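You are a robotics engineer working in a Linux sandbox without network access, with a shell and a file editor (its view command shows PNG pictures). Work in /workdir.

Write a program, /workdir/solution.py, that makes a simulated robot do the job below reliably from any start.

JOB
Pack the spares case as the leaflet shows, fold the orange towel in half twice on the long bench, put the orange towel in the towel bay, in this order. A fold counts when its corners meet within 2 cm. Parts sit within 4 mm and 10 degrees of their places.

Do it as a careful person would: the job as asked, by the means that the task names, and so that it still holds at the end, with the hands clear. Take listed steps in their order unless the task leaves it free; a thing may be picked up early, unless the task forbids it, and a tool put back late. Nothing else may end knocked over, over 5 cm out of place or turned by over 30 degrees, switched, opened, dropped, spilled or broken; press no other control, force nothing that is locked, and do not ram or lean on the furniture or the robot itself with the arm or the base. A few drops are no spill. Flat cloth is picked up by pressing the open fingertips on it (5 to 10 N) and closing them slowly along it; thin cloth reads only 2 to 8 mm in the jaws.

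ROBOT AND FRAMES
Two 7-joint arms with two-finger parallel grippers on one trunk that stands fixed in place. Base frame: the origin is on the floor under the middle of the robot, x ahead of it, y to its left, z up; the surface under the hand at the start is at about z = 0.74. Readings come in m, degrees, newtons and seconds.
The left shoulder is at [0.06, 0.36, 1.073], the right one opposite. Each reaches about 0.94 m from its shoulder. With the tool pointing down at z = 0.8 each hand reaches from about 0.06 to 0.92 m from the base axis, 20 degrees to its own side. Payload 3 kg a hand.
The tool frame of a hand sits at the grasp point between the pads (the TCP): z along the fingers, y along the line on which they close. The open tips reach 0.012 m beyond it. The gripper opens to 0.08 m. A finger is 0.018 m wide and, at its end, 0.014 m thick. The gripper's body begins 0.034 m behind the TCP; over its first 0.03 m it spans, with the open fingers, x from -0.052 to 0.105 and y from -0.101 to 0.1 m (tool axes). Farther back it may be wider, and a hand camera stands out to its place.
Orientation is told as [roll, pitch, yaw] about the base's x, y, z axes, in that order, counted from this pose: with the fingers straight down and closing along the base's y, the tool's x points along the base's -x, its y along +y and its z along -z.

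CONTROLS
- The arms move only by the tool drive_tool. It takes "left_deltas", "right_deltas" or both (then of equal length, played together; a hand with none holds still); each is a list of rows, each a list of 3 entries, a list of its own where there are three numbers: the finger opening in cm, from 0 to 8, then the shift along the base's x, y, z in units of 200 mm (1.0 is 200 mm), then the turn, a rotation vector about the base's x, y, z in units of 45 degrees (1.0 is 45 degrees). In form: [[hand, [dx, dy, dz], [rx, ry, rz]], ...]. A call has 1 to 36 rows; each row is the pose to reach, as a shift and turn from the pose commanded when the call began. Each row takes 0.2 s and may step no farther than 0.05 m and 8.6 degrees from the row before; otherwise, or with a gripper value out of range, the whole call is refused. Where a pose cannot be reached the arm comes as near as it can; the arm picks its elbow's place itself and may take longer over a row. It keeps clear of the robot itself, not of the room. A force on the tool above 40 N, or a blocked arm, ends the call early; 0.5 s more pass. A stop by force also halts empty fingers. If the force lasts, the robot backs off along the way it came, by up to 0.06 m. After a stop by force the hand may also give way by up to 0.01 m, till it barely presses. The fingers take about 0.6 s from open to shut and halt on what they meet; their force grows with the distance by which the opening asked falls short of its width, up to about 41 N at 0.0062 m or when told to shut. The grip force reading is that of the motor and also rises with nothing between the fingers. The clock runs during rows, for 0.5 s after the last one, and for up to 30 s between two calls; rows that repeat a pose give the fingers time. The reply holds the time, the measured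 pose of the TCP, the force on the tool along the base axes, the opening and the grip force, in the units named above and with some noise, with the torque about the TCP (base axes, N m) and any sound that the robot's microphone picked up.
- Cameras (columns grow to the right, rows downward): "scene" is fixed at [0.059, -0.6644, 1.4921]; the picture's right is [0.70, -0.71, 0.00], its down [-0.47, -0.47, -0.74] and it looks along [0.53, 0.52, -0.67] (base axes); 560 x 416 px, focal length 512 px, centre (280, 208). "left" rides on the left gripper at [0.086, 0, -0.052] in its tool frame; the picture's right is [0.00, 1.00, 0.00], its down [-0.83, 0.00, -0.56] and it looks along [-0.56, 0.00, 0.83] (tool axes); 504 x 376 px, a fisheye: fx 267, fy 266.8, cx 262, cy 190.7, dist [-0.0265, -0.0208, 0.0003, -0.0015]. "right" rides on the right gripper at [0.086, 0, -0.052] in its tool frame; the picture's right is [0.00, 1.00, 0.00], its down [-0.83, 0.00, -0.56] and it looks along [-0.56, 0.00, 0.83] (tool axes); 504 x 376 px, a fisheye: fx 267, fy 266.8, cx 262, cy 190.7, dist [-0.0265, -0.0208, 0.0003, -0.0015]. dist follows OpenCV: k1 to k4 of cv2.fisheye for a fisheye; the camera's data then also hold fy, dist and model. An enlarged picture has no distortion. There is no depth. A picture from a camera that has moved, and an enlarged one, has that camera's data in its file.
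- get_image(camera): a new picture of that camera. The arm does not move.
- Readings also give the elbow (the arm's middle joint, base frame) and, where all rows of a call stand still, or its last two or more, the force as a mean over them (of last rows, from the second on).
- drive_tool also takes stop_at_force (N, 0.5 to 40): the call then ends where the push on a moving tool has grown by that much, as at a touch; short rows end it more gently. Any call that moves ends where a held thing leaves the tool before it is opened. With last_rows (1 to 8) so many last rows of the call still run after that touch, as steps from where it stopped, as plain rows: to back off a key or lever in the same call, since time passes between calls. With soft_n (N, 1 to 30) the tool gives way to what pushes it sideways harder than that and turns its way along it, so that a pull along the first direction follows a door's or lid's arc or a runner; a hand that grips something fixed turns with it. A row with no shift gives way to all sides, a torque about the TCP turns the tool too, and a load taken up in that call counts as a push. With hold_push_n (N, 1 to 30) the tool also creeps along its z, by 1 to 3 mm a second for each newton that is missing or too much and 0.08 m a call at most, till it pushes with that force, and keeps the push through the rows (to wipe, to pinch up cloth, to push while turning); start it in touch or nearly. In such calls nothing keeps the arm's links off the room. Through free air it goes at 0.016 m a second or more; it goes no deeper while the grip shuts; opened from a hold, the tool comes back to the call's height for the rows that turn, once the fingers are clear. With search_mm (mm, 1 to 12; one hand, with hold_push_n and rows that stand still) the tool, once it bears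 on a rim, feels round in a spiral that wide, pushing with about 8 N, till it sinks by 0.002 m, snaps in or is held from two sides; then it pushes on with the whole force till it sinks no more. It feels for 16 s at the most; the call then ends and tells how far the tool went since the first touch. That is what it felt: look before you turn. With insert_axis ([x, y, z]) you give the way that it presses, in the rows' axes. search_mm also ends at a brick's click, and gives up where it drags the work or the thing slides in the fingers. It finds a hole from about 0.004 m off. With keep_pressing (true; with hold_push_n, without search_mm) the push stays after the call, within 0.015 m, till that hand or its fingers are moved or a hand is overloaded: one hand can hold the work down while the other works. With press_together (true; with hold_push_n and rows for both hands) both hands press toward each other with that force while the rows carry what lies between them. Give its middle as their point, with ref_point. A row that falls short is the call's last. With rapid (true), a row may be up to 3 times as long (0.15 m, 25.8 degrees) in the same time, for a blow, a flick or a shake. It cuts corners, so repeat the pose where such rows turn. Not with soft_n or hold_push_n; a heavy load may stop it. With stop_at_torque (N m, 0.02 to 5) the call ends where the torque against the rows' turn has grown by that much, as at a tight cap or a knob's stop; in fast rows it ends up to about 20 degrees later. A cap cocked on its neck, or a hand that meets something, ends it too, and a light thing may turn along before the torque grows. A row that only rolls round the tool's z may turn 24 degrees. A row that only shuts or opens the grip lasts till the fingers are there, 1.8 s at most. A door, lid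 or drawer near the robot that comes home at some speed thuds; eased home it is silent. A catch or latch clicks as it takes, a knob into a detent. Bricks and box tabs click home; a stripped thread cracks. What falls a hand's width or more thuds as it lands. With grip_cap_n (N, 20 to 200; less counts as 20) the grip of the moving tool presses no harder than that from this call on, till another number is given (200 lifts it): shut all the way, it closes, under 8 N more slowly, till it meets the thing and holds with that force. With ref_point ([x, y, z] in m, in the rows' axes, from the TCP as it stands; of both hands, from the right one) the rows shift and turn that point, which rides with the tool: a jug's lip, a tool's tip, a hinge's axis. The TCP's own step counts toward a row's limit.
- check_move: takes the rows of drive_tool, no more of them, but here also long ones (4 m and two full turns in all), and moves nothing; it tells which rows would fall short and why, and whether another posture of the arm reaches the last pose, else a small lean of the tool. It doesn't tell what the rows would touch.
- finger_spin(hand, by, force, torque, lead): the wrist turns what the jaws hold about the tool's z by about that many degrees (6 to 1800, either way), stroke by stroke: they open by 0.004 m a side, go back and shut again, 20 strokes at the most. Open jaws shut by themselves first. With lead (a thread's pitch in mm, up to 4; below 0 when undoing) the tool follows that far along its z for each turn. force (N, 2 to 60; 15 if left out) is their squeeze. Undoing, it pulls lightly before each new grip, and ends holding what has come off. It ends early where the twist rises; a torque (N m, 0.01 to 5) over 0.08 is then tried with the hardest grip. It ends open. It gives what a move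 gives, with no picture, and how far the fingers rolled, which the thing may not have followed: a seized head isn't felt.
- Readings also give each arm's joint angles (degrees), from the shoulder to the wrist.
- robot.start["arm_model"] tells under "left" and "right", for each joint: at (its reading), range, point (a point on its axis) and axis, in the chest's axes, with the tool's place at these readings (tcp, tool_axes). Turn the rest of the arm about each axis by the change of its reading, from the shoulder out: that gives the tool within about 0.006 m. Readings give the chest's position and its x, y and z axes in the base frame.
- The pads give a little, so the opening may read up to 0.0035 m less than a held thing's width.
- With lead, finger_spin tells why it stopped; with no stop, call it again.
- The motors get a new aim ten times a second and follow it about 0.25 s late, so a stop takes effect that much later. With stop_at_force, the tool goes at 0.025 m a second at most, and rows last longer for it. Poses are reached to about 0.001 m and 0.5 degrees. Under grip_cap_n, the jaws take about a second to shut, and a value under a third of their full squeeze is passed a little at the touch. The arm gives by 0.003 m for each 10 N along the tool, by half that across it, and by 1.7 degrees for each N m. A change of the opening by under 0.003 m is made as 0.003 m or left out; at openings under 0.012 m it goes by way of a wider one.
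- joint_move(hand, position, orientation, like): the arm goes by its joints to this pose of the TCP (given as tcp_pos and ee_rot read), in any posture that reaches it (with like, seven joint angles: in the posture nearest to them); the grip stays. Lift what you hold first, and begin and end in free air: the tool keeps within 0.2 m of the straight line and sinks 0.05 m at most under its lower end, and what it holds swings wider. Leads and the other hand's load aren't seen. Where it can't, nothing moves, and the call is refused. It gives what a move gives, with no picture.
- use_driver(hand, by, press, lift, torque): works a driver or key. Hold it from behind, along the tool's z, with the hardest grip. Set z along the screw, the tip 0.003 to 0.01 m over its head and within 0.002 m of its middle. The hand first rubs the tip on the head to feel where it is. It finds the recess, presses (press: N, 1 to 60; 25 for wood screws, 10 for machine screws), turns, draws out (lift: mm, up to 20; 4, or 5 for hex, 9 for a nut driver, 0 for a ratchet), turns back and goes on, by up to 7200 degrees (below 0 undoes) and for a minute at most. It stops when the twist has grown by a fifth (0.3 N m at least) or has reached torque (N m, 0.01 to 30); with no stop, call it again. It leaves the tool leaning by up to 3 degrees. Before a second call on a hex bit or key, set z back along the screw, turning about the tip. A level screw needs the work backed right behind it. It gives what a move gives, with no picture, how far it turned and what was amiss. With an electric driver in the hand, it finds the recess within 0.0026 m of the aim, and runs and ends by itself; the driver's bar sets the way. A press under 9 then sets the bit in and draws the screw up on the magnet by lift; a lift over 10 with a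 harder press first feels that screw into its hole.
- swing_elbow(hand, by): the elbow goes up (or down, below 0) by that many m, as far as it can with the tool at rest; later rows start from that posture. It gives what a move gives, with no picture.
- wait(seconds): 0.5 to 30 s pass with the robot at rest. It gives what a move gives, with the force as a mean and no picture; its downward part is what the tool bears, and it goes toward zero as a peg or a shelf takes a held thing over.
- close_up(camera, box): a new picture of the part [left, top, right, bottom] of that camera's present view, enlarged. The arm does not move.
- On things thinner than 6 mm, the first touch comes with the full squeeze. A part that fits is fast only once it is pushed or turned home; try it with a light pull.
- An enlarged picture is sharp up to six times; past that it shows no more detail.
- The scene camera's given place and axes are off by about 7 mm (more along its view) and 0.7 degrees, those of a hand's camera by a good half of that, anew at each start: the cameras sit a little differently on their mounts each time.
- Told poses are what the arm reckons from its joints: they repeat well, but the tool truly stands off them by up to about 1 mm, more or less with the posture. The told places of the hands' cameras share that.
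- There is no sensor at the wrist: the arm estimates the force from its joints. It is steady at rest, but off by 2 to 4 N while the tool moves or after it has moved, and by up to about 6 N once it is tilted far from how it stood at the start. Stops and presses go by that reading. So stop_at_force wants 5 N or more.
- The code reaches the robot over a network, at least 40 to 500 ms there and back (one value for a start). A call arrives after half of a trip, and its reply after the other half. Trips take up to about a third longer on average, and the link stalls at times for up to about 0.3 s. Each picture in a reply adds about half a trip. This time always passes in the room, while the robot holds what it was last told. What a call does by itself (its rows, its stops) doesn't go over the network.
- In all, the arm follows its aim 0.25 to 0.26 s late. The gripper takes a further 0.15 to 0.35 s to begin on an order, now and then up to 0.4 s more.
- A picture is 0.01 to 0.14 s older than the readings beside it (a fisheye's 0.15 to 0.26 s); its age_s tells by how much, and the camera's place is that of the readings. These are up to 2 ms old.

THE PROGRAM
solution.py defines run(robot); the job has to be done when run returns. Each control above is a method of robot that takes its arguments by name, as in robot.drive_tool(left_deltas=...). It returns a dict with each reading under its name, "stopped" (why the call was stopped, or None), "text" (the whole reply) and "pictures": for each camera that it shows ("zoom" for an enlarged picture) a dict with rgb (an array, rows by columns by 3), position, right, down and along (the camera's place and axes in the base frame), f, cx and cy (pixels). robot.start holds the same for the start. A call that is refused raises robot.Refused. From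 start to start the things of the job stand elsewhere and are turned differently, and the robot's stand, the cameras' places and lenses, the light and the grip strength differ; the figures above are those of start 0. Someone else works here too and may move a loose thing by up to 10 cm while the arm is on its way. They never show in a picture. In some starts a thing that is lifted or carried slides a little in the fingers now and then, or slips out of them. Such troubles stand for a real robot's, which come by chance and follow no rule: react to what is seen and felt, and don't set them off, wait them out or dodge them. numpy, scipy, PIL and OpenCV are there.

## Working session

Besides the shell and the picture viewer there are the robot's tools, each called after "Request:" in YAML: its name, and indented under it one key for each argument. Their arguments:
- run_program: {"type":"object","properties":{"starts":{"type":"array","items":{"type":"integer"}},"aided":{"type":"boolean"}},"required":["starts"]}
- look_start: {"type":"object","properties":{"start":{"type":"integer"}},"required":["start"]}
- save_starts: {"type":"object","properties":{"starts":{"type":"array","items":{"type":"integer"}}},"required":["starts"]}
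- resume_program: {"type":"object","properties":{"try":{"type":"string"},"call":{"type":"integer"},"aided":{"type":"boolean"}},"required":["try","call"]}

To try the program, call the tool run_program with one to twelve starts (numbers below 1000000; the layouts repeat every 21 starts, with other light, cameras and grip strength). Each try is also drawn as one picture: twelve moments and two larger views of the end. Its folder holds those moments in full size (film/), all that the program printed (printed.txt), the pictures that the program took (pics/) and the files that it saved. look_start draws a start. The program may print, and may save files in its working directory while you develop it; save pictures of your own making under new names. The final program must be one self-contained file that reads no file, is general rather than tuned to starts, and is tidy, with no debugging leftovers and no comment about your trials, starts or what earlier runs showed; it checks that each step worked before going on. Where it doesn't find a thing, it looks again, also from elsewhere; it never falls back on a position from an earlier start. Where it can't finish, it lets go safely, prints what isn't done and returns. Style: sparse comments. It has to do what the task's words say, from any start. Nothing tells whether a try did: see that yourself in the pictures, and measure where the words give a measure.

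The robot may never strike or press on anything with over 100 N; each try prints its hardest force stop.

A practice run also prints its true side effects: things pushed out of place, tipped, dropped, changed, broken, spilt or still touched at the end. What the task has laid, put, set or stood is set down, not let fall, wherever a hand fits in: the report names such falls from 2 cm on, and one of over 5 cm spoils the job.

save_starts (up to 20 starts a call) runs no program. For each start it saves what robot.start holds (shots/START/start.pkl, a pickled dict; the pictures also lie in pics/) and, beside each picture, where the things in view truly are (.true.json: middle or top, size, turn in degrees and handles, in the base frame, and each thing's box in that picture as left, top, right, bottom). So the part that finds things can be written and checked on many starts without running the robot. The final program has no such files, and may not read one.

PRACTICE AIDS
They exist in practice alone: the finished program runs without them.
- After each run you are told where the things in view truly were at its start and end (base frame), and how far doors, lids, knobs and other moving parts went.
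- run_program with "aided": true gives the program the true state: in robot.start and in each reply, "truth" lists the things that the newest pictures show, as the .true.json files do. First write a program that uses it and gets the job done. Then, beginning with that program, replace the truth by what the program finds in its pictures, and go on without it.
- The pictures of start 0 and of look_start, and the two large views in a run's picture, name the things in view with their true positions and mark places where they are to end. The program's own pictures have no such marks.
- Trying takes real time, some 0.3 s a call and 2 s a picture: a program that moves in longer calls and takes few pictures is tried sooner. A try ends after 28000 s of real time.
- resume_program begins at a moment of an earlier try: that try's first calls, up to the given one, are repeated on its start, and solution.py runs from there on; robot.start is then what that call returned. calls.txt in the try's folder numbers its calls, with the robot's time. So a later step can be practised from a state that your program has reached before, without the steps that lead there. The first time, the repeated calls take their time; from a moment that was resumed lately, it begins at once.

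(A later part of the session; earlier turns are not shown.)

```bash
cd /workdir && wc -l src/*.py && cat build.py && cat exp_full.py
```

```text
   448 src/00_core.py
    87 src/10_edges.py
    40 src/12_colours.py
    57 src/15_calibrate.py
   205 src/20_shapes.py
    73 src/30_site.py
   195 src/35_survey.py
   264 src/40_finding.py
   228 src/50_planning.py
   330 src/55_packing.py
   183 src/60_cloth.py
   501 src/70_towel.py
    50 src/90_job.py
  2661 total
import sys,glob
def build(tail=None,out='/workdir/solution.py'):
    s='\n\n'.join(open(f).read().strip('\n')+'\n' for f in sorted(glob.glob('/workdir/src/*.py')))
    open('/workdir/sol.py','w').write(s)
    if tail: s+='\n\n'+open('/workdir/devtail.py').read()+'\n\n'+open('/workdir/packlog.py').read()+'\n\n'+open(tail).read()
    open(out,'w').write(s)
if __name__=='__main__':
    if len(sys.argv)>1 and sys.argv[1]=='lib': build(None,'/dev/null')
    else: build(sys.argv[1] if len(sys.argv)>1 else None)
_run=run
LIMIT=1400
_get=Spy.__getattr__
def _limited(s,name):
    if s.__dict__.get('time',0)>LIMIT: raise SystemExit('dev limit')
    return _get(s,name)
Spy.__getattr__=_limited
def run(robot):
    robot=spy(robot)
    try: _run(robot)
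    finally: verdict(); log('END towel',_tc(),'t',robot.time,'real',time.time()-T0)
```

```bash
cd /workdir && cat src/40_finding.py src/50_planning.py
```

```text
# ---------------------------------------------------------------- finding the parts

def weigh(view, site):
    """Give a view its evidence: for each pixel and material, from -1 (bare background) to 1 (that material)."""
    tone, floor = view.tone(), view.on_plane(BENCH)
    bench = site.bench.distance(floor) < -0.003
    top = site.board.distance(view.on_plane(BOARD_TOP))
    board = top < 0.001
    case = np.minimum(site.case.distance(floor), site.case.distance(view.on_plane(RIM + 0.003))) < 0.001
    foam = (np.abs(site.case.local(view.on_plane(FOAM)) - FOAM_MIDDLE)[..., :2] < FOAM_HALF).all(-1)
    leaflet = view.cover(*[site.leaflet_hull()] if site.leaflet else [])
    bare = bench & ~(case | leaflet | view.hidden)
    samples = (tone - board[..., None] * np.float32([-0.23, 0.27, 0.33]))[::4, ::4][bare[::4, ::4]]
    wood = site.wood[view.hand]
    samples = samples[norm(samples[:, :2] - wood[:2]) < 0.12]
    if len(samples) > 1000:
        wood = np.median(samples, axis=0)
    odds, light = classify(tone, wood), tone[..., 2] - float(wood[2])
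    scale = view.focal[0] / norm(floor[view.shape[0] // 2, view.shape[1] // 2] - view.eye)
    rough = ramp(np.sqrt(blur((light - blur(light, 0.002 * scale)) ** 2, 0.0012 * scale)), 0.03, 0.07)
    orange = odds["orange"] + odds["towel"]
    labels, _ = ndimage.label(orange > 0.5)
    towel = (labels > 0) & (np.bincount(labels.ravel())[labels] > 0.002 * scale ** 2)
    grey = odds["grey"] + odds["brown"] * ramp(-light, 0.6, 1.0)
    dark = grey * ramp(-light, 0.3, 0.6)
    shades = light[foam & (dark > 0.5) & ~view.hidden]
    darker = foam * ramp(np.percentile(shades, 65) - light, 0.12, 0.3) if len(shades) > 2000 else 0
    odds.update(orange=orange, black=dark * (1 + 0.7 * darker), white=grey * ramp(light, -0.45, -0.1),
                steel=grey * np.where(top > 0.005, 1, rough * (top < -0.005)))
    plain = grey * (1 - rough) * ramp(light, -0.35, 0)
    background = np.select(
        [towel, case, board, bench],
        [orange, odds["yellow"] + 0.7 * odds["brass"] + dark, plain, odds["wood"] + 0.5 * plain],
        odds["wood"] + odds["brown"] + odds["grey"])
    evidence = np.dstack([odds[name] - background if name != "hole" else 0 * light for name in MATERIALS])
    view.evidence = np.pad(np.float32(evidence * ~(leaflet | view.hidden)[..., None])[1:-1, 1:-1], ((1, 1), (1, 1), (0, 0)))
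    view.scale = scale
    trace_edges(view, scale)


def trace_edges(view, scale):
    """Give a view its edges, as vectors at twice their angle."""
    soft = blur(view.colour(), max(0.0004 * scale, 0.6))
    dy, dx = np.gradient(soft, axis=(0, 1)) / (0.12 + soft.mean(-1, keepdims=True))
    doubled = np.dstack([(dx ** 2 - dy ** 2).sum(-1), (2 * dx * dy).sum(-1)])
    view.edges = np.float32(doubled / (norm(doubled)[..., None] + min(0.03, 75 / scale) ** 2) * ~view.hidden[..., None])


def match(shape, centres, postures, views):
    """How well the colours bear out the shape, for each of its postures (rows) at each of their centres."""
    score, middle, weights = 0, centres.reshape(-1, 3).mean(0), 1e-6
    for view in views:
        if view.sees(view.project(middle[None]))[0]:
            areas = np.maximum(unit(view.eye - middle) @ postures @ shape.normals.T, 0)
            front = np.argsort(-areas, axis=1)[:, :len(shape.dots) // 2]
            dots = view.project(middle + np.einsum("nij,nkj->nki", postures, shape.dots[front]))
            shifts = view.project(centres) - view.project(middle)
            u, v = (np.int32(np.clip(dots[:, None, :, k] + shifts[..., k, None] + 0.5, 0, view.shape[1 - k] - 1))
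                    for k in (0, 1))
            evidence = view.evidence[v, u, shape.kinds[front][:, None]]
            score += np.einsum("nck,nk->nc", evidence, np.take_along_axis(areas, front, 1)) * view.scale
            weights += view.scale
    return score / weights / (norm(shape.normals).sum() / 4) + np.zeros(centres.shape[:2])


def contour(part, views, shifts=np.zeros((1, 3))):
    """How well the pictures' edges run along the part's outline, from -1 to 1, for some shifts of the part."""
    score, count = np.zeros(len(shifts)), 30
    for view in views:
        points, tangents = part.outline(view.eye)
        pixels = view.project(part.world(points))
        seen = view.sees(pixels)
        if seen.any():
            x, y = unit(view.project(part.world(points + 1e-4 * tangents)) - pixels)[seen].T
            moved = pixels[seen] + (view.project(part.centre + shifts) - view.project(part.centre))[:, None]
            score += (view.sample(view.edges, moved) * np.c_[y ** 2 - x ** 2, -2 * x * y]).sum((1, 2))
            count += seen.sum()
    return score / count


class Rest:
    """One way for a shape to rest: how likely it is, the height under it, its postures and what else must hold."""

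    def __init__(self, odds, level, postures, rule=lambda part: [], give=0.0012, sunk=0.0):
        self.odds, self.level, self.postures = odds, level, np.array(postures)
        self.rule, self.give, self.sunk = rule, give, sunk

    def prior(self, part):
        return np.r_[(part.bottom() - self.level) / self.give, self.rule(part)]


def rests(shape, spot, site):
    standing = [spin(yaw) for yaw in ([0] if shape.round else range(0, 180, 15))]
    inverted = [R @ lean(180) for R in standing]
    lying = [[spin(yaw) @ lean(90) @ spin(90) for yaw in range(first, first + 180, 15)] for first in (0, 180)]
    edge, seat, found = site.board.distance(spot), site.seat(shape), []

    def plumb(part):
        astray = site.board.distance(part.centre) * (1 if part.bottom() > BENCH + 0.004 else -1)
        return np.r_[part.axis[:2] / 0.01, max(astray, 0) / 0.002]

    def propped(part):
        foot = part.world(-shape.height / 2 * UP)
        return [np.cross(out, part.axis)[2] / 0.1,
                (at(foot - site.board.distance(foot) * out, BOARD_TOP) - foot) @ part.axis / 0.001]

    def seated(part):
        return np.r_[part.axis[:2] / 0.01, (part.centre - seat.centre)[:2] / 0.002]

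    if norm((spot - seat.centre)[:2]) < shape.radius + 0.01:
        found.append(Rest(-0.05, FLOOR, [seat.axes], seated, sunk=FOAM + 0.001))
    for level in [BENCH] * int(edge > -0.02 and site.case.distance(spot) > -0.005) + [BOARD_TOP] * int(edge < 0.02):
        aside = 0.1 * (level > BENCH)
        found += [Rest(0, level, standing, plumb), Rest(-0.1 - aside, level, inverted, plumb)]
        found += [Rest(-0.05 - aside, level, half, lambda part: [part.axis[2] / 0.15]) for half in lying]
    if abs(edge) < 0.035 and shape.r[:3].max() > 0.012:
        out = unit([site.board.distance(spot + step) - edge for step in np.eye(3) * 1e-3])
        found.append(Rest(-0.06, BENCH, [turn(np.radians(18) * np.cross(UP, out)) @ R for R in standing], propped))
    if site.case.distance(spot) < 0.01 or norm(site.towel - spot).min(initial=1) < 0.05:
        leaning = [turn(np.radians(30) * bearing(yaw)) @ R for yaw in range(0, 360, 45) for R in standing[::2]]
        foam = site.case.distance(spot) < 0 and site.case.local(spot)[1] < -0.01
        found += [Rest(-0.15, level, postures, give=0.008, sunk=FOAM * foam) for level in (FLOOR, FOAM, RIM + 0.005)
                  for postures in (standing + leaning, inverted, *lying)[:2 if foam and level == FLOOR else 4]]
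    return found


def clues(shape, site, views, middle, reach, count):
    """Places where the views agree on the shape's telling colour."""
    steps = np.arange(-reach, reach, 0.004)
    grid = np.stack(np.meshgrid(middle[0] + steps, middle[1] + steps, BENCH + np.arange(0.008, 0.075, 0.011)), -1)
    total, sights = 0, 0
    for view in views:
        pixels = view.project(grid)
        image = blur(view.evidence[..., MATERIALS.index(shape.key)].clip(0, 1), 0.004 * view.scale)
        total += view.sample(image, pixels.reshape(len(steps), -1, 2)).reshape(grid.shape[:3])
        sights += view.sees(pixels.reshape(len(steps), -1, 2)).reshape(grid.shape[:3])
    mean = total / np.maximum(sights, min(len(views), 2.5)) * (site.bench.distance(grid) < 0.03)
    peaks = (mean == ndimage.maximum_filter(mean, (9, 9, 13))) & (mean > max(0.12, 0.3 * mean.max()))
    return grid[peaks][np.argsort(-mean[peaks])[:count]]


def guess(shape, clue, rest, views):
    """The pose at rest that has the shape's telling colour near a clue and matches best."""
    key = shape.dots[shape.kinds == MATERIALS.index(shape.key)].mean(0)
    heights = np.array([shape.depth(axes) for axes in rest.postures])
    centres = (clue - rest.postures @ key) * [1, 1, 0] + (rest.level + heights)[:, None] * UP
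    for reach, count in ((max(0.012, 0.35 * shape.height), 7), (0.004, 5)):
        options = centres[:, None] + offsets(reach, count)
        score = match(shape, options, rest.postures, views)
        centres = options[np.arange(len(options)), score.argmax(1)]
    dim, found = shape.key == "black" and rest.sunk > 0, []
    shifts = offsets(0.024, 41) if shape.key == "steel" else offsets(0.01, 15) if dim else offsets(0.005, 11)
    for best in np.argsort(-score.max(1))[:9 if dim else 1]:
        part = Part(shape, centres[best], rest.postures[best], rest.sunk)
        fits = contour(part, views, shifts) + 0.4 * match(shape, part.centre + shifts[None], part.axes[None], views)[0]
        found.append((fits.max() + rest.odds, part.moved(np.r_[shifts[fits.argmax()], 0, 0, 0])))
    return max(found, key=lambda option: option[0])


def settle(part, rest, views, reaches):
    part = snap_part(Part(part.shape, part.centre, part.axes, rest.sunk), views, reaches, rest.prior)
    if part.shape.key == "blue" and part.tilt() > 100:
        part.axes, part.axis = part.axes @ lean(180), -part.axis
    part.rest, part.match = rest, match(part.shape, part.centre[None, None], part.axes[None], views)[0, 0]
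    part.contour = contour(part, views)[0]
    part.score = part.contour + 0.4 * part.match + rest.odds - 0.01 * norm(rest.prior(part)) ** 2
    return part


def believable(part):
    if part.shape.key == "black" and part.sunk:
        return part.contour > 0.32 and part.match > -0.2
    return part.score - part.rest.odds > (0.3 if part.shape.key == "steel" else 0.5)


def find_part(shape, site, views, middle, reach):
    """The best pose of a shape near a point, or None."""
    spots, seat = list(clues(shape, site, views, middle, reach, 12 if shape.key == "steel" else 4)), site.seat(shape)
    spots += [seat.centre] * int(shape.key == "black" and norm(seat.centre - middle) < reach)
    options = [(*guess(shape, spot, rest, views), rest) for spot in spots for rest in rests(shape, spot, site)]
    options.sort(key=lambda option: -option[0])
    parts = [settle(part, rest, views, [0.004, 0.002, 0.0015])
             for score, part, rest in options[:5] if score > options[0][0] - 0.3]
    return max(filter(believable, parts), key=lambda part: part.score, default=None)


def confirm(part, site, views):
    """The part fitted anew about where it should be, or None if it is not there."""
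    def unlike(rest):
        return abs(angle(rest.postures[0][:, 2], UP) - part.tilt()) / 8 + norm(rest.prior(part))

    found = settle(part, min(rests(part.shape, part.centre, site), key=unlike), views, [0.004, 0.002, 0.0015, 0.001])
    return found if believable(found) else None


def orient(part, view):
    """Turn the insert or the battery end for end if the face in sight says so: on their tops the metal ends 6 mm out."""
    end = np.sign((view.eye - part.centre) @ part.axis)
    face = part.world(end * part.shape.height / 2 * UP)
    if part.shape.key not in TWO_FACED or angle(view.eye - face, end * part.axis) > 62:
        return part
    t = np.radians(np.arange(0, 360, 10))
    spots = face + (offsets(0.0028, 15)[:, None] + np.multiply.outer(
        [0.0053, 0.0066, 0.0072, 0.0081], np.c_[np.cos(t), np.sin(t), 0 * t])[:, None]) @ part.axes.T
    pixels = view.project(spots)
    if view.sees(pixels).mean() < 0.9:
        return part
    rings = view.sample(view.tone()[..., 1], pixels).mean(-1)
    top = (rings[1] - rings[0]).max() + (rings[2] - rings[0]).max() - (rings[3] - rings[1]).max() > 0.55
    return part if top == (end > 0) else Part(part.shape, part.centre, part.axes @ lean(180), part.sunk)


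def fit_held(part, view, squeeze):
    """Fit a part between the jaws, where it may have slid or swung; None if it is not there."""
    p, R = view.tool
    scale = 1 - (1 - squeeze) * np.abs(R[:, 1] @ part.axes).round()
    part = Part(part.shape, part.centre, part.axes * scale)
    trace_edges(view, view.focal[0] / norm(part.centre - view.eye))
    level = np.cross(R[:, 1], UP)
    shifts = np.array([x * level - z * UP for x in np.arange(-0.006, 0.0061, 0.001) for z in np.arange(-0.004, 0.02, 0.0008)])
    options = []
    for degrees in range(-40, 41, 8):
        swung = part.carried((p, R), (p, turn(np.radians(degrees) * R[:, 1]) @ R))
        score = contour(swung, [view], shifts) - 0.003 * abs(degrees) - 5 * norm(shifts) - 25 * np.abs(shifts @ level)
        options.append((score.max(), swung.moved(np.r_[shifts[score.argmax()], 0, 0, 0])))

    def refine(start, give):
        def gripped(found):
            shift = found.world(part.local(p)) - p
            return np.r_[(found.centre - p) @ R[:, 1] / 0.0005, R[:, 1] @ (found.axes - part.axes) / 0.015,
                         shift @ level / (0.0004 + 0.0015 * (R[:, 2] @ level) ** 2) / give ** 0.25,
                         shift[2] / 0.002 / give, (found.axis - part.axis) / 0.012 / give]

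        found = snap_part(start, [view], [0.003, 0.002, 0.0015, 0.001, 0.0007], gripped)
        found.contour = contour(found, [view])[0]
        return found

    stayed = refine(part, 1)
    starts = [stayed] + [start for _, start in sorted(options, key=lambda option: -option[0])[:2]]
    found = max((refine(start, 16) for start in starts), key=lambda found: found.contour)
    if norm(stayed.skin() - part.skin()).max() < 0.0025 and stayed.contour > found.contour - 0.12:
        found = stayed
    # One picture shows a swing poorly, so some of it is discounted.
    swung = swing(part.axis, found.axis)
    axes = turn(-unit(swung) * min(norm(swung) / 2, 0.1)) @ (found.axes / scale)
    return Part(part.shape, found.centre, axes) if found.contour > 0.25 else None


def masked(view, parts, target=None):
    """A view without the pixels that parts cover; given a target, only the other parts before it count."""
    view = copy.copy(view)
    for part in parts:
        if not target or (part.shape is not target.shape
                          and norm((part.centre - view.eye)[:2]) < norm((target.centre - view.eye)[:2])):
            rings = part.shape.rings * 1.06
            view.hidden = view.hidden | view.cover(*[part.world(rings[i:i + 2].reshape(-1, 3)) for i in range(len(rings) - 1)])
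    return view


def explain(part, views):
    """Take the evidence that a found part accounts for away from the others."""
    for view in views:
        area = blur(view.cover(part.world(part.shape.rings.reshape(-1, 3))), 0.002 * view.scale) > 0.08
        view.evidence[area] = np.minimum(view.evidence[area], 0)
# ---------------------------------------------------------------- planning how to move a part

def hand_skin():
    """Points on the shut gripper, and the way each of them goes as it opens."""
    points, ways = [], []
    for k, (low, high) in enumerate(hand_boxes(0)):
        spacing = 0.006 if k < 4 else 0.011 if k in (4, 6, 7, 8) else 0.02
        grid = np.array(list(itertools.product(*[np.linspace(a, b, int((b - a) / spacing) + 2) for a, b in zip(low, high)])))
        grid = grid[(grid == high).any(1) | (grid == low)[:, :2].any(1)]
        points.append(grid)
        ways.append(np.tile([0, 0.5 * np.sign(low[1] + high[1]) * (k < 4), 0], (len(grid), 1)))
    return np.float32(np.concatenate(points)), np.float32(np.concatenate(ways))


class Terrain:
    """The height of all that is on the bench but one part, with a narrow and with a wide margin round it."""
    CELL, CORNER, SIZE = 0.001, np.array([0.0, -1.0]), (1800, 1300)
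    SKIN, WAYS = hand_skin()

    def __init__(self, site, without):
        height = np.full(self.SIZE, BENCH, np.float32)

        def paint(points):
            cells = np.int32((points[:, :2] - self.CORNER) / self.CELL)
            cv2.fillConvexPoly(height, cv2.convexHull(cells), float(points[:, 2].max()))

        paint(site.board.corners(BOARD_TOP))
        paint(site.case.corners(RIM))
        paint(site.case.world(box_corners([-0.094, -0.171, FOAM], [0.094, -0.011, FOAM])))
        paint(site.case.world(box_corners([-0.093, -0.006, FLOOR], [0.093, 0.171, FLOOR])))
        pieces = [part.world(shape.rings[i:i + 2].reshape(-1, 3)) for shape, part in site.parts.items()
                  if shape is not without for i in range(len(shape.materials))]
        part = site.parts[without]
        if len(site.towel):
            on_top = norm((site.towel - part.centre)[:, :2]).min() < 0.03
            pieces.append(site.towel * [1, 1, 0] + (part.bottom() - 0.008 if on_top else BENCH + 0.06) * UP)
        if site.leaflet:
            pieces += [site.leaflet.world(box_corners([-0.225, -0.11 + 0.134 * t, 0], [0.225, 0.11, BENCH + 0.03 + 0.265 * t]))
                       for t in np.linspace(0, 1, 10)]
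        for piece in sorted(pieces, key=lambda piece: piece[:, 2].max()):
            paint(piece)
        self.heights = np.dstack([cv2.dilate(height, cv2.getStructuringElement(cv2.MORPH_ELLIPSE, (size, size)))
                                  for size in (3, 11)])

    def headroom(self, points):
        cells = np.int32((points[..., :2] - np.float32(self.CORNER)) / self.CELL)
        under = self.heights[cells[..., 1].clip(0, self.SIZE[0] - 1), cells[..., 0].clip(0, self.SIZE[1] - 1)]
        return (points[..., 2:] - under).min(-2)

    def clearance(self, p, R, openings):
        """For stacks of poses: how far the hand could sink, with the narrow and with the wide margin."""
        points = self.SKIN + np.float32(openings).reshape(-1, 1, 1) * self.WAYS
        return self.headroom(points @ np.float32(R).transpose(0, 2, 1) + np.float32(p)[:, None])

    def cost(self, hand, p, R, openings, lenient=False):
        """For stacks of poses that the hand comes down to: a cost, infinite where it cannot."""
        load = np.maximum(strain(hand, p, R, 0.202), strain(hand, p * [1, 1, 0] + SAFE * UP, R, 0.202))
        cost = np.where((load < 0.85 + 0.1 * lenient) & (R[:, 2, 2] < -0.3), np.maximum(load - 0.45, 0) ** 2 * 3, np.inf)
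        for chunk in np.array_split(np.nonzero(cost < np.inf)[0], len(p) // 500 + 1):
            narrow, wide = self.clearance(p[chunk], R[chunk], openings[chunk]).T
            cost[chunk] += np.where(narrow > 0.0015 - 0.003 * lenient, 0.3 * ramp(wide, 0.003, 0)
                                    + 0.25 * ramp(narrow, 0.006, 0.0015) + ramp(narrow, 0.0015, -0.0015), np.inf)
        return cost


class Holds:
    """Ways to hold a shape: poses of the tool in its frame, the widths there and all over, and a cost for each."""

    def __init__(self, p, R, width, girth, cost):
        self.p, self.R, self.width, self.girth, self.cost = p, R, width, girth, cost

    def __getitem__(self, which):
        return Holds(self.p[which], self.R[which], self.width[which], self.girth[which], self.cost[which])

    def above_bench(self, shape, axes):
        """Which holds keep the hand off the bench while the shape rests on it in some axes."""
        corners = np.concatenate([box_corners(*box) for box in hand_boxes(0.03)])
        lowest = self.p @ axes[2] + (axes[2] @ self.R @ corners.T).min(1)
        return lowest > 0.0015 - shape.depth(axes)

    def poses(self, centres, axes):
        """The tool's poses for each hold (rows) with the part in each of some poses."""
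        return centres + np.einsum("mij,nj->nmi", axes, self.p), axes @ self.R[:, None]

    def costs(self, hand, terrain, centres, axes, play, lenient=False):
        p, R = self.poses(centres, axes)
        openings = np.repeat(self.girth + 2 * play, len(axes))
        return terrain.cost(hand, p.reshape(-1, 3), R.reshape(-1, 3, 3), openings, lenient).reshape(p.shape[:2])


def find_holds(shape, pitches, asides):
    """The holds at some angles to the shape's axis, with the TCP on the axis or some way back from it."""
    yaw, pitch, level, aside = np.array(list(itertools.product(
        [0] if shape.round else [0, 90], pitches, np.arange(0.008, shape.height + 0.009, 0.002) - shape.height / 2, asides))).T
    R = np.array([tool(*angles) for angles in zip(yaw, pitch)])
    p = level[:, None] * UP - aside[:, None] * unit(R[..., 2] * [1, 1, 0])
    widths = 2 * (shape.widths[0] + shape.widths[1] * (yaw[:, None] > 0))
    girth = widths.max(1)
    x, _, z = np.moveaxis((shape.levels[:, None] * UP - p[:, None]) @ R, -1, 0)
    depth = np.min([0.009 - np.abs(x), TIP - z, z + 0.008], axis=0)
    width = (widths * (depth > -0.001)).max(1)
    touch = ramp(depth, 0.0005, 0.005) * (widths > width[:, None] - (0.007 if shape.soft else 0.0012))
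    grip = np.minimum(touch.sum(1) * shape.height / len(shape.levels), 0.009)
    lever = np.abs(touch @ shape.levels) / (touch.sum(1) + 1e-6) * np.abs(np.sin(np.radians(pitch)))
    clear = hand_gaps(p, R, 0.08, shape.skin)[:, 4:].min(1) > 0.005
    grip = grip * clear * (width > 0.008) * (width > 0.5 * girth)
    slant = np.abs(pitch) * (np.abs(pitches).min() == 0)
    cost = 0.6 * (1 - grip / grip.max()) + 4 * lever + 8 * aside + 0.008 * slant + 0.3 * (yaw > 0)
    holds = Holds(p, R, width, girth, cost + 0.3 * (width < 0.75 * widths.max(1)))
    return holds[grip > (0.5 if shape.soft else 0.25) * grip.max()]


def end_holds(shape):
    """The holds on a lying shape's two ends."""
    downs = [[1.0, 0, 0]] if shape.round else [[0, 1.0, 0], [0, -1.0, 0]]
    options = list(itertools.product(downs, (UP, -UP), (0, 0.004, 0.008), (0, -0.004, 0.004)))
    R = np.array([np.c_[np.cross(across, down), across, down] for down, across, _, _ in options])
    p = np.array([axes @ [aside, 0, -back] for axes, (_, _, back, aside) in zip(R, options)])
    width = np.full(len(p), shape.height)
    return Holds(p, R, width, width, 30 * norm(p))


def turns(shape):
    """The turns about its axis that leave a shape as it is."""
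    return np.array([spin(yaw) for yaw in range(0, 360, 15 if shape.round else 180)])


def levelled(part):
    """The part with its y axis level, if it is round."""
    if not part.shape.round:
        return part.axes
    y = unit(np.cross(UP, part.axis)) if 3 < part.tilt() < 177 else unit(np.cross(part.axis, [1, 0, 0]))
    return np.c_[np.cross(y, part.axis), y, part.axis]


class Goals:
    """Poses in which a part may be let go, with a cost for each."""

    def __init__(self, centres, axes, cost, in_case):
        self.centres, self.axes = np.repeat(centres, len(axes), axis=0), np.tile(axes, (len(centres), 1, 1))
        self.cost, self.in_case, self.play = np.repeat(cost, len(axes)), in_case, 0.003 if in_case else 0.007

    def costs(self, hand, terrain, holds, lenient=False):
        return self.cost + holds.costs(hand, terrain, self.centres, self.axes, self.play, lenient)


def pocket_goals(site, shape):
    """In the pocket, or a little short of its floor where the fingers have no room."""
    seat, short = site.seat(shape), np.array([0, 0.003, 0.006, 0.008])
    return Goals(seat.centre + short[:, None] * UP, seat.axes @ turns(shape), 30 * short, True)


def bench_goals(site, shape, postures):
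    """On free spots of the bench that the right hand reaches well."""
    spots = site.spots(0.02)
    others = np.concatenate([site.towel] + [part.skin() for other, part in site.parts.items() if other is not shape])
    room = np.minimum(site.room(spots), norm(spots[:, None, :2] - others[::3, :2]).min(1))
    load = strain("right", spots + 0.04 * UP, np.tile(tool(45), (len(spots), 1, 1)))
    cost = 8 * np.maximum(0.075 - room, 0) + np.maximum(load - 0.4, 0) + 0.2 * norm(spots - at(site.board.centre, BENCH))
    chosen = []
    for i in np.argsort(cost):
        if room[i] > 0.035 and len(chosen) < 8 and all(norm(spots[i] - spots[k]) > 0.06 for k in chosen):
            chosen.append(i)
    axes = np.array([spin(yaw) @ R for yaw in range(0, 360, 20) for R in postures])
    return Goals(spots[chosen] + shape.depth(axes[0]) * UP, axes, cost[chosen], False)


class Move:
    """A hand, its hold on a part, its pose at the pick, and where the part is to go."""

    def __init__(self, cost, hand, hold, pose, goals, goal):
        self.cost, self.hand, self.hold, self.pose, self.goals, self.goal = cost, hand, hold, pose, goals, goal
        self.width, self.girth = hold.width[0], hold.girth[0]


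def best_move(hand, terrain, part, holds, goals, shunned):
    """The cheapest way for a hand to take a part to one of some goals, or None."""
    axes = levelled(part) @ turns(part.shape)
    p, R = holds.poses(part.centre, axes)
    picks = holds.cost[:, None] + holds.costs(hand, terrain, part.centre, axes, PLAY) + 0.4 * np.abs(R[..., 2, 1])
    for other in shunned:
        picks += 0.5 * (norm(p - other[0]) < 0.008) * (norm(R - other[1]).max(-1) < 0.4)
    best = None
    for i in np.argsort(picks.min(1))[:60]:
        if not picks[i].min() + goals.cost.min() < (best.cost if best else np.inf):
            break
        q, S = (stack[0] for stack in holds[[i]].poses(goals.centres, goals.axes))
        total = (picks[i][:, None] + goals.costs(hand, terrain, holds[[i]])
                 + 0.0005 * angle(R[i, :, None, :, 0], S[:, :, 0]))
        j, k = np.unravel_index(total.argmin(), total.shape)
        if total[j, k] < (best.cost if best else np.inf):
            best = Move(total[j, k], hand, holds[[i]], (p[i, j], R[i, j]), goals, (q[k], S[k]))
    return best


def plan_move(site, terrain, part, shunned):
    """Into the pocket if one move does it; else upright on the bench; else lying there, ready to be set upright."""
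    shape, tilt = part.shape, part.tilt()
    standing, lying = [np.eye(3)], [lean(side) @ spin(0 if shape.round else 90) for side in (90, -90)]

    def holds_for(postures, pitches, asides):
        holds = find_holds(shape, pitches, asides)
        return holds[np.any([holds.above_bench(shape, axes) for axes in postures], axis=0)]

    def options():
        righting = holds_for(standing, (55, 62, 70, -35, -40), np.arange(0, 0.0115, 0.0016))
        if tilt < 50:
            yield 0, ["right"], holds_for(standing, (0, 12, -12, 24, -24, 35), [0]), pocket_goals(site, shape)
            yield 1, SIDE, holds_for(standing, (0, 15, -15, 30, -30, 45), [0]), bench_goals(site, shape, standing)
            return
        if tilt < 125:
            yield 0, SIDE, righting, bench_goals(site, shape, standing)
        goals = bench_goals(site, shape, lying)
        ready = righting[np.any([righting.above_bench(shape, axes) for axes in lying], axis=0)]
        ready = ready[np.argsort(ready.cost)[:16]]
        goals.cost += np.min([ready.costs(hand, terrain, goals.centres, goals.axes, PLAY) for hand in SIDE], axis=(0, 1))
        pitches = (90, -90, 75, -75, 105, -105) if tilt < 125 else (145, 140, -125, -120)
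        yield 1.5, SIDE, holds_for(lying, pitches, np.arange(0, 0.009, 0.002)), goals
        yield 2, SIDE, end_holds(shape), goals

    best, least = None, np.inf
    for penalty, hands, holds, goals in options():
        for move in filter(None, [best_move(hand, terrain, part, holds, goals, shunned) for hand in hands]):
            if move.cost + penalty < least:
                best, least = move, move.cost + penalty
        if least < 1.25:
            break
    return best
```

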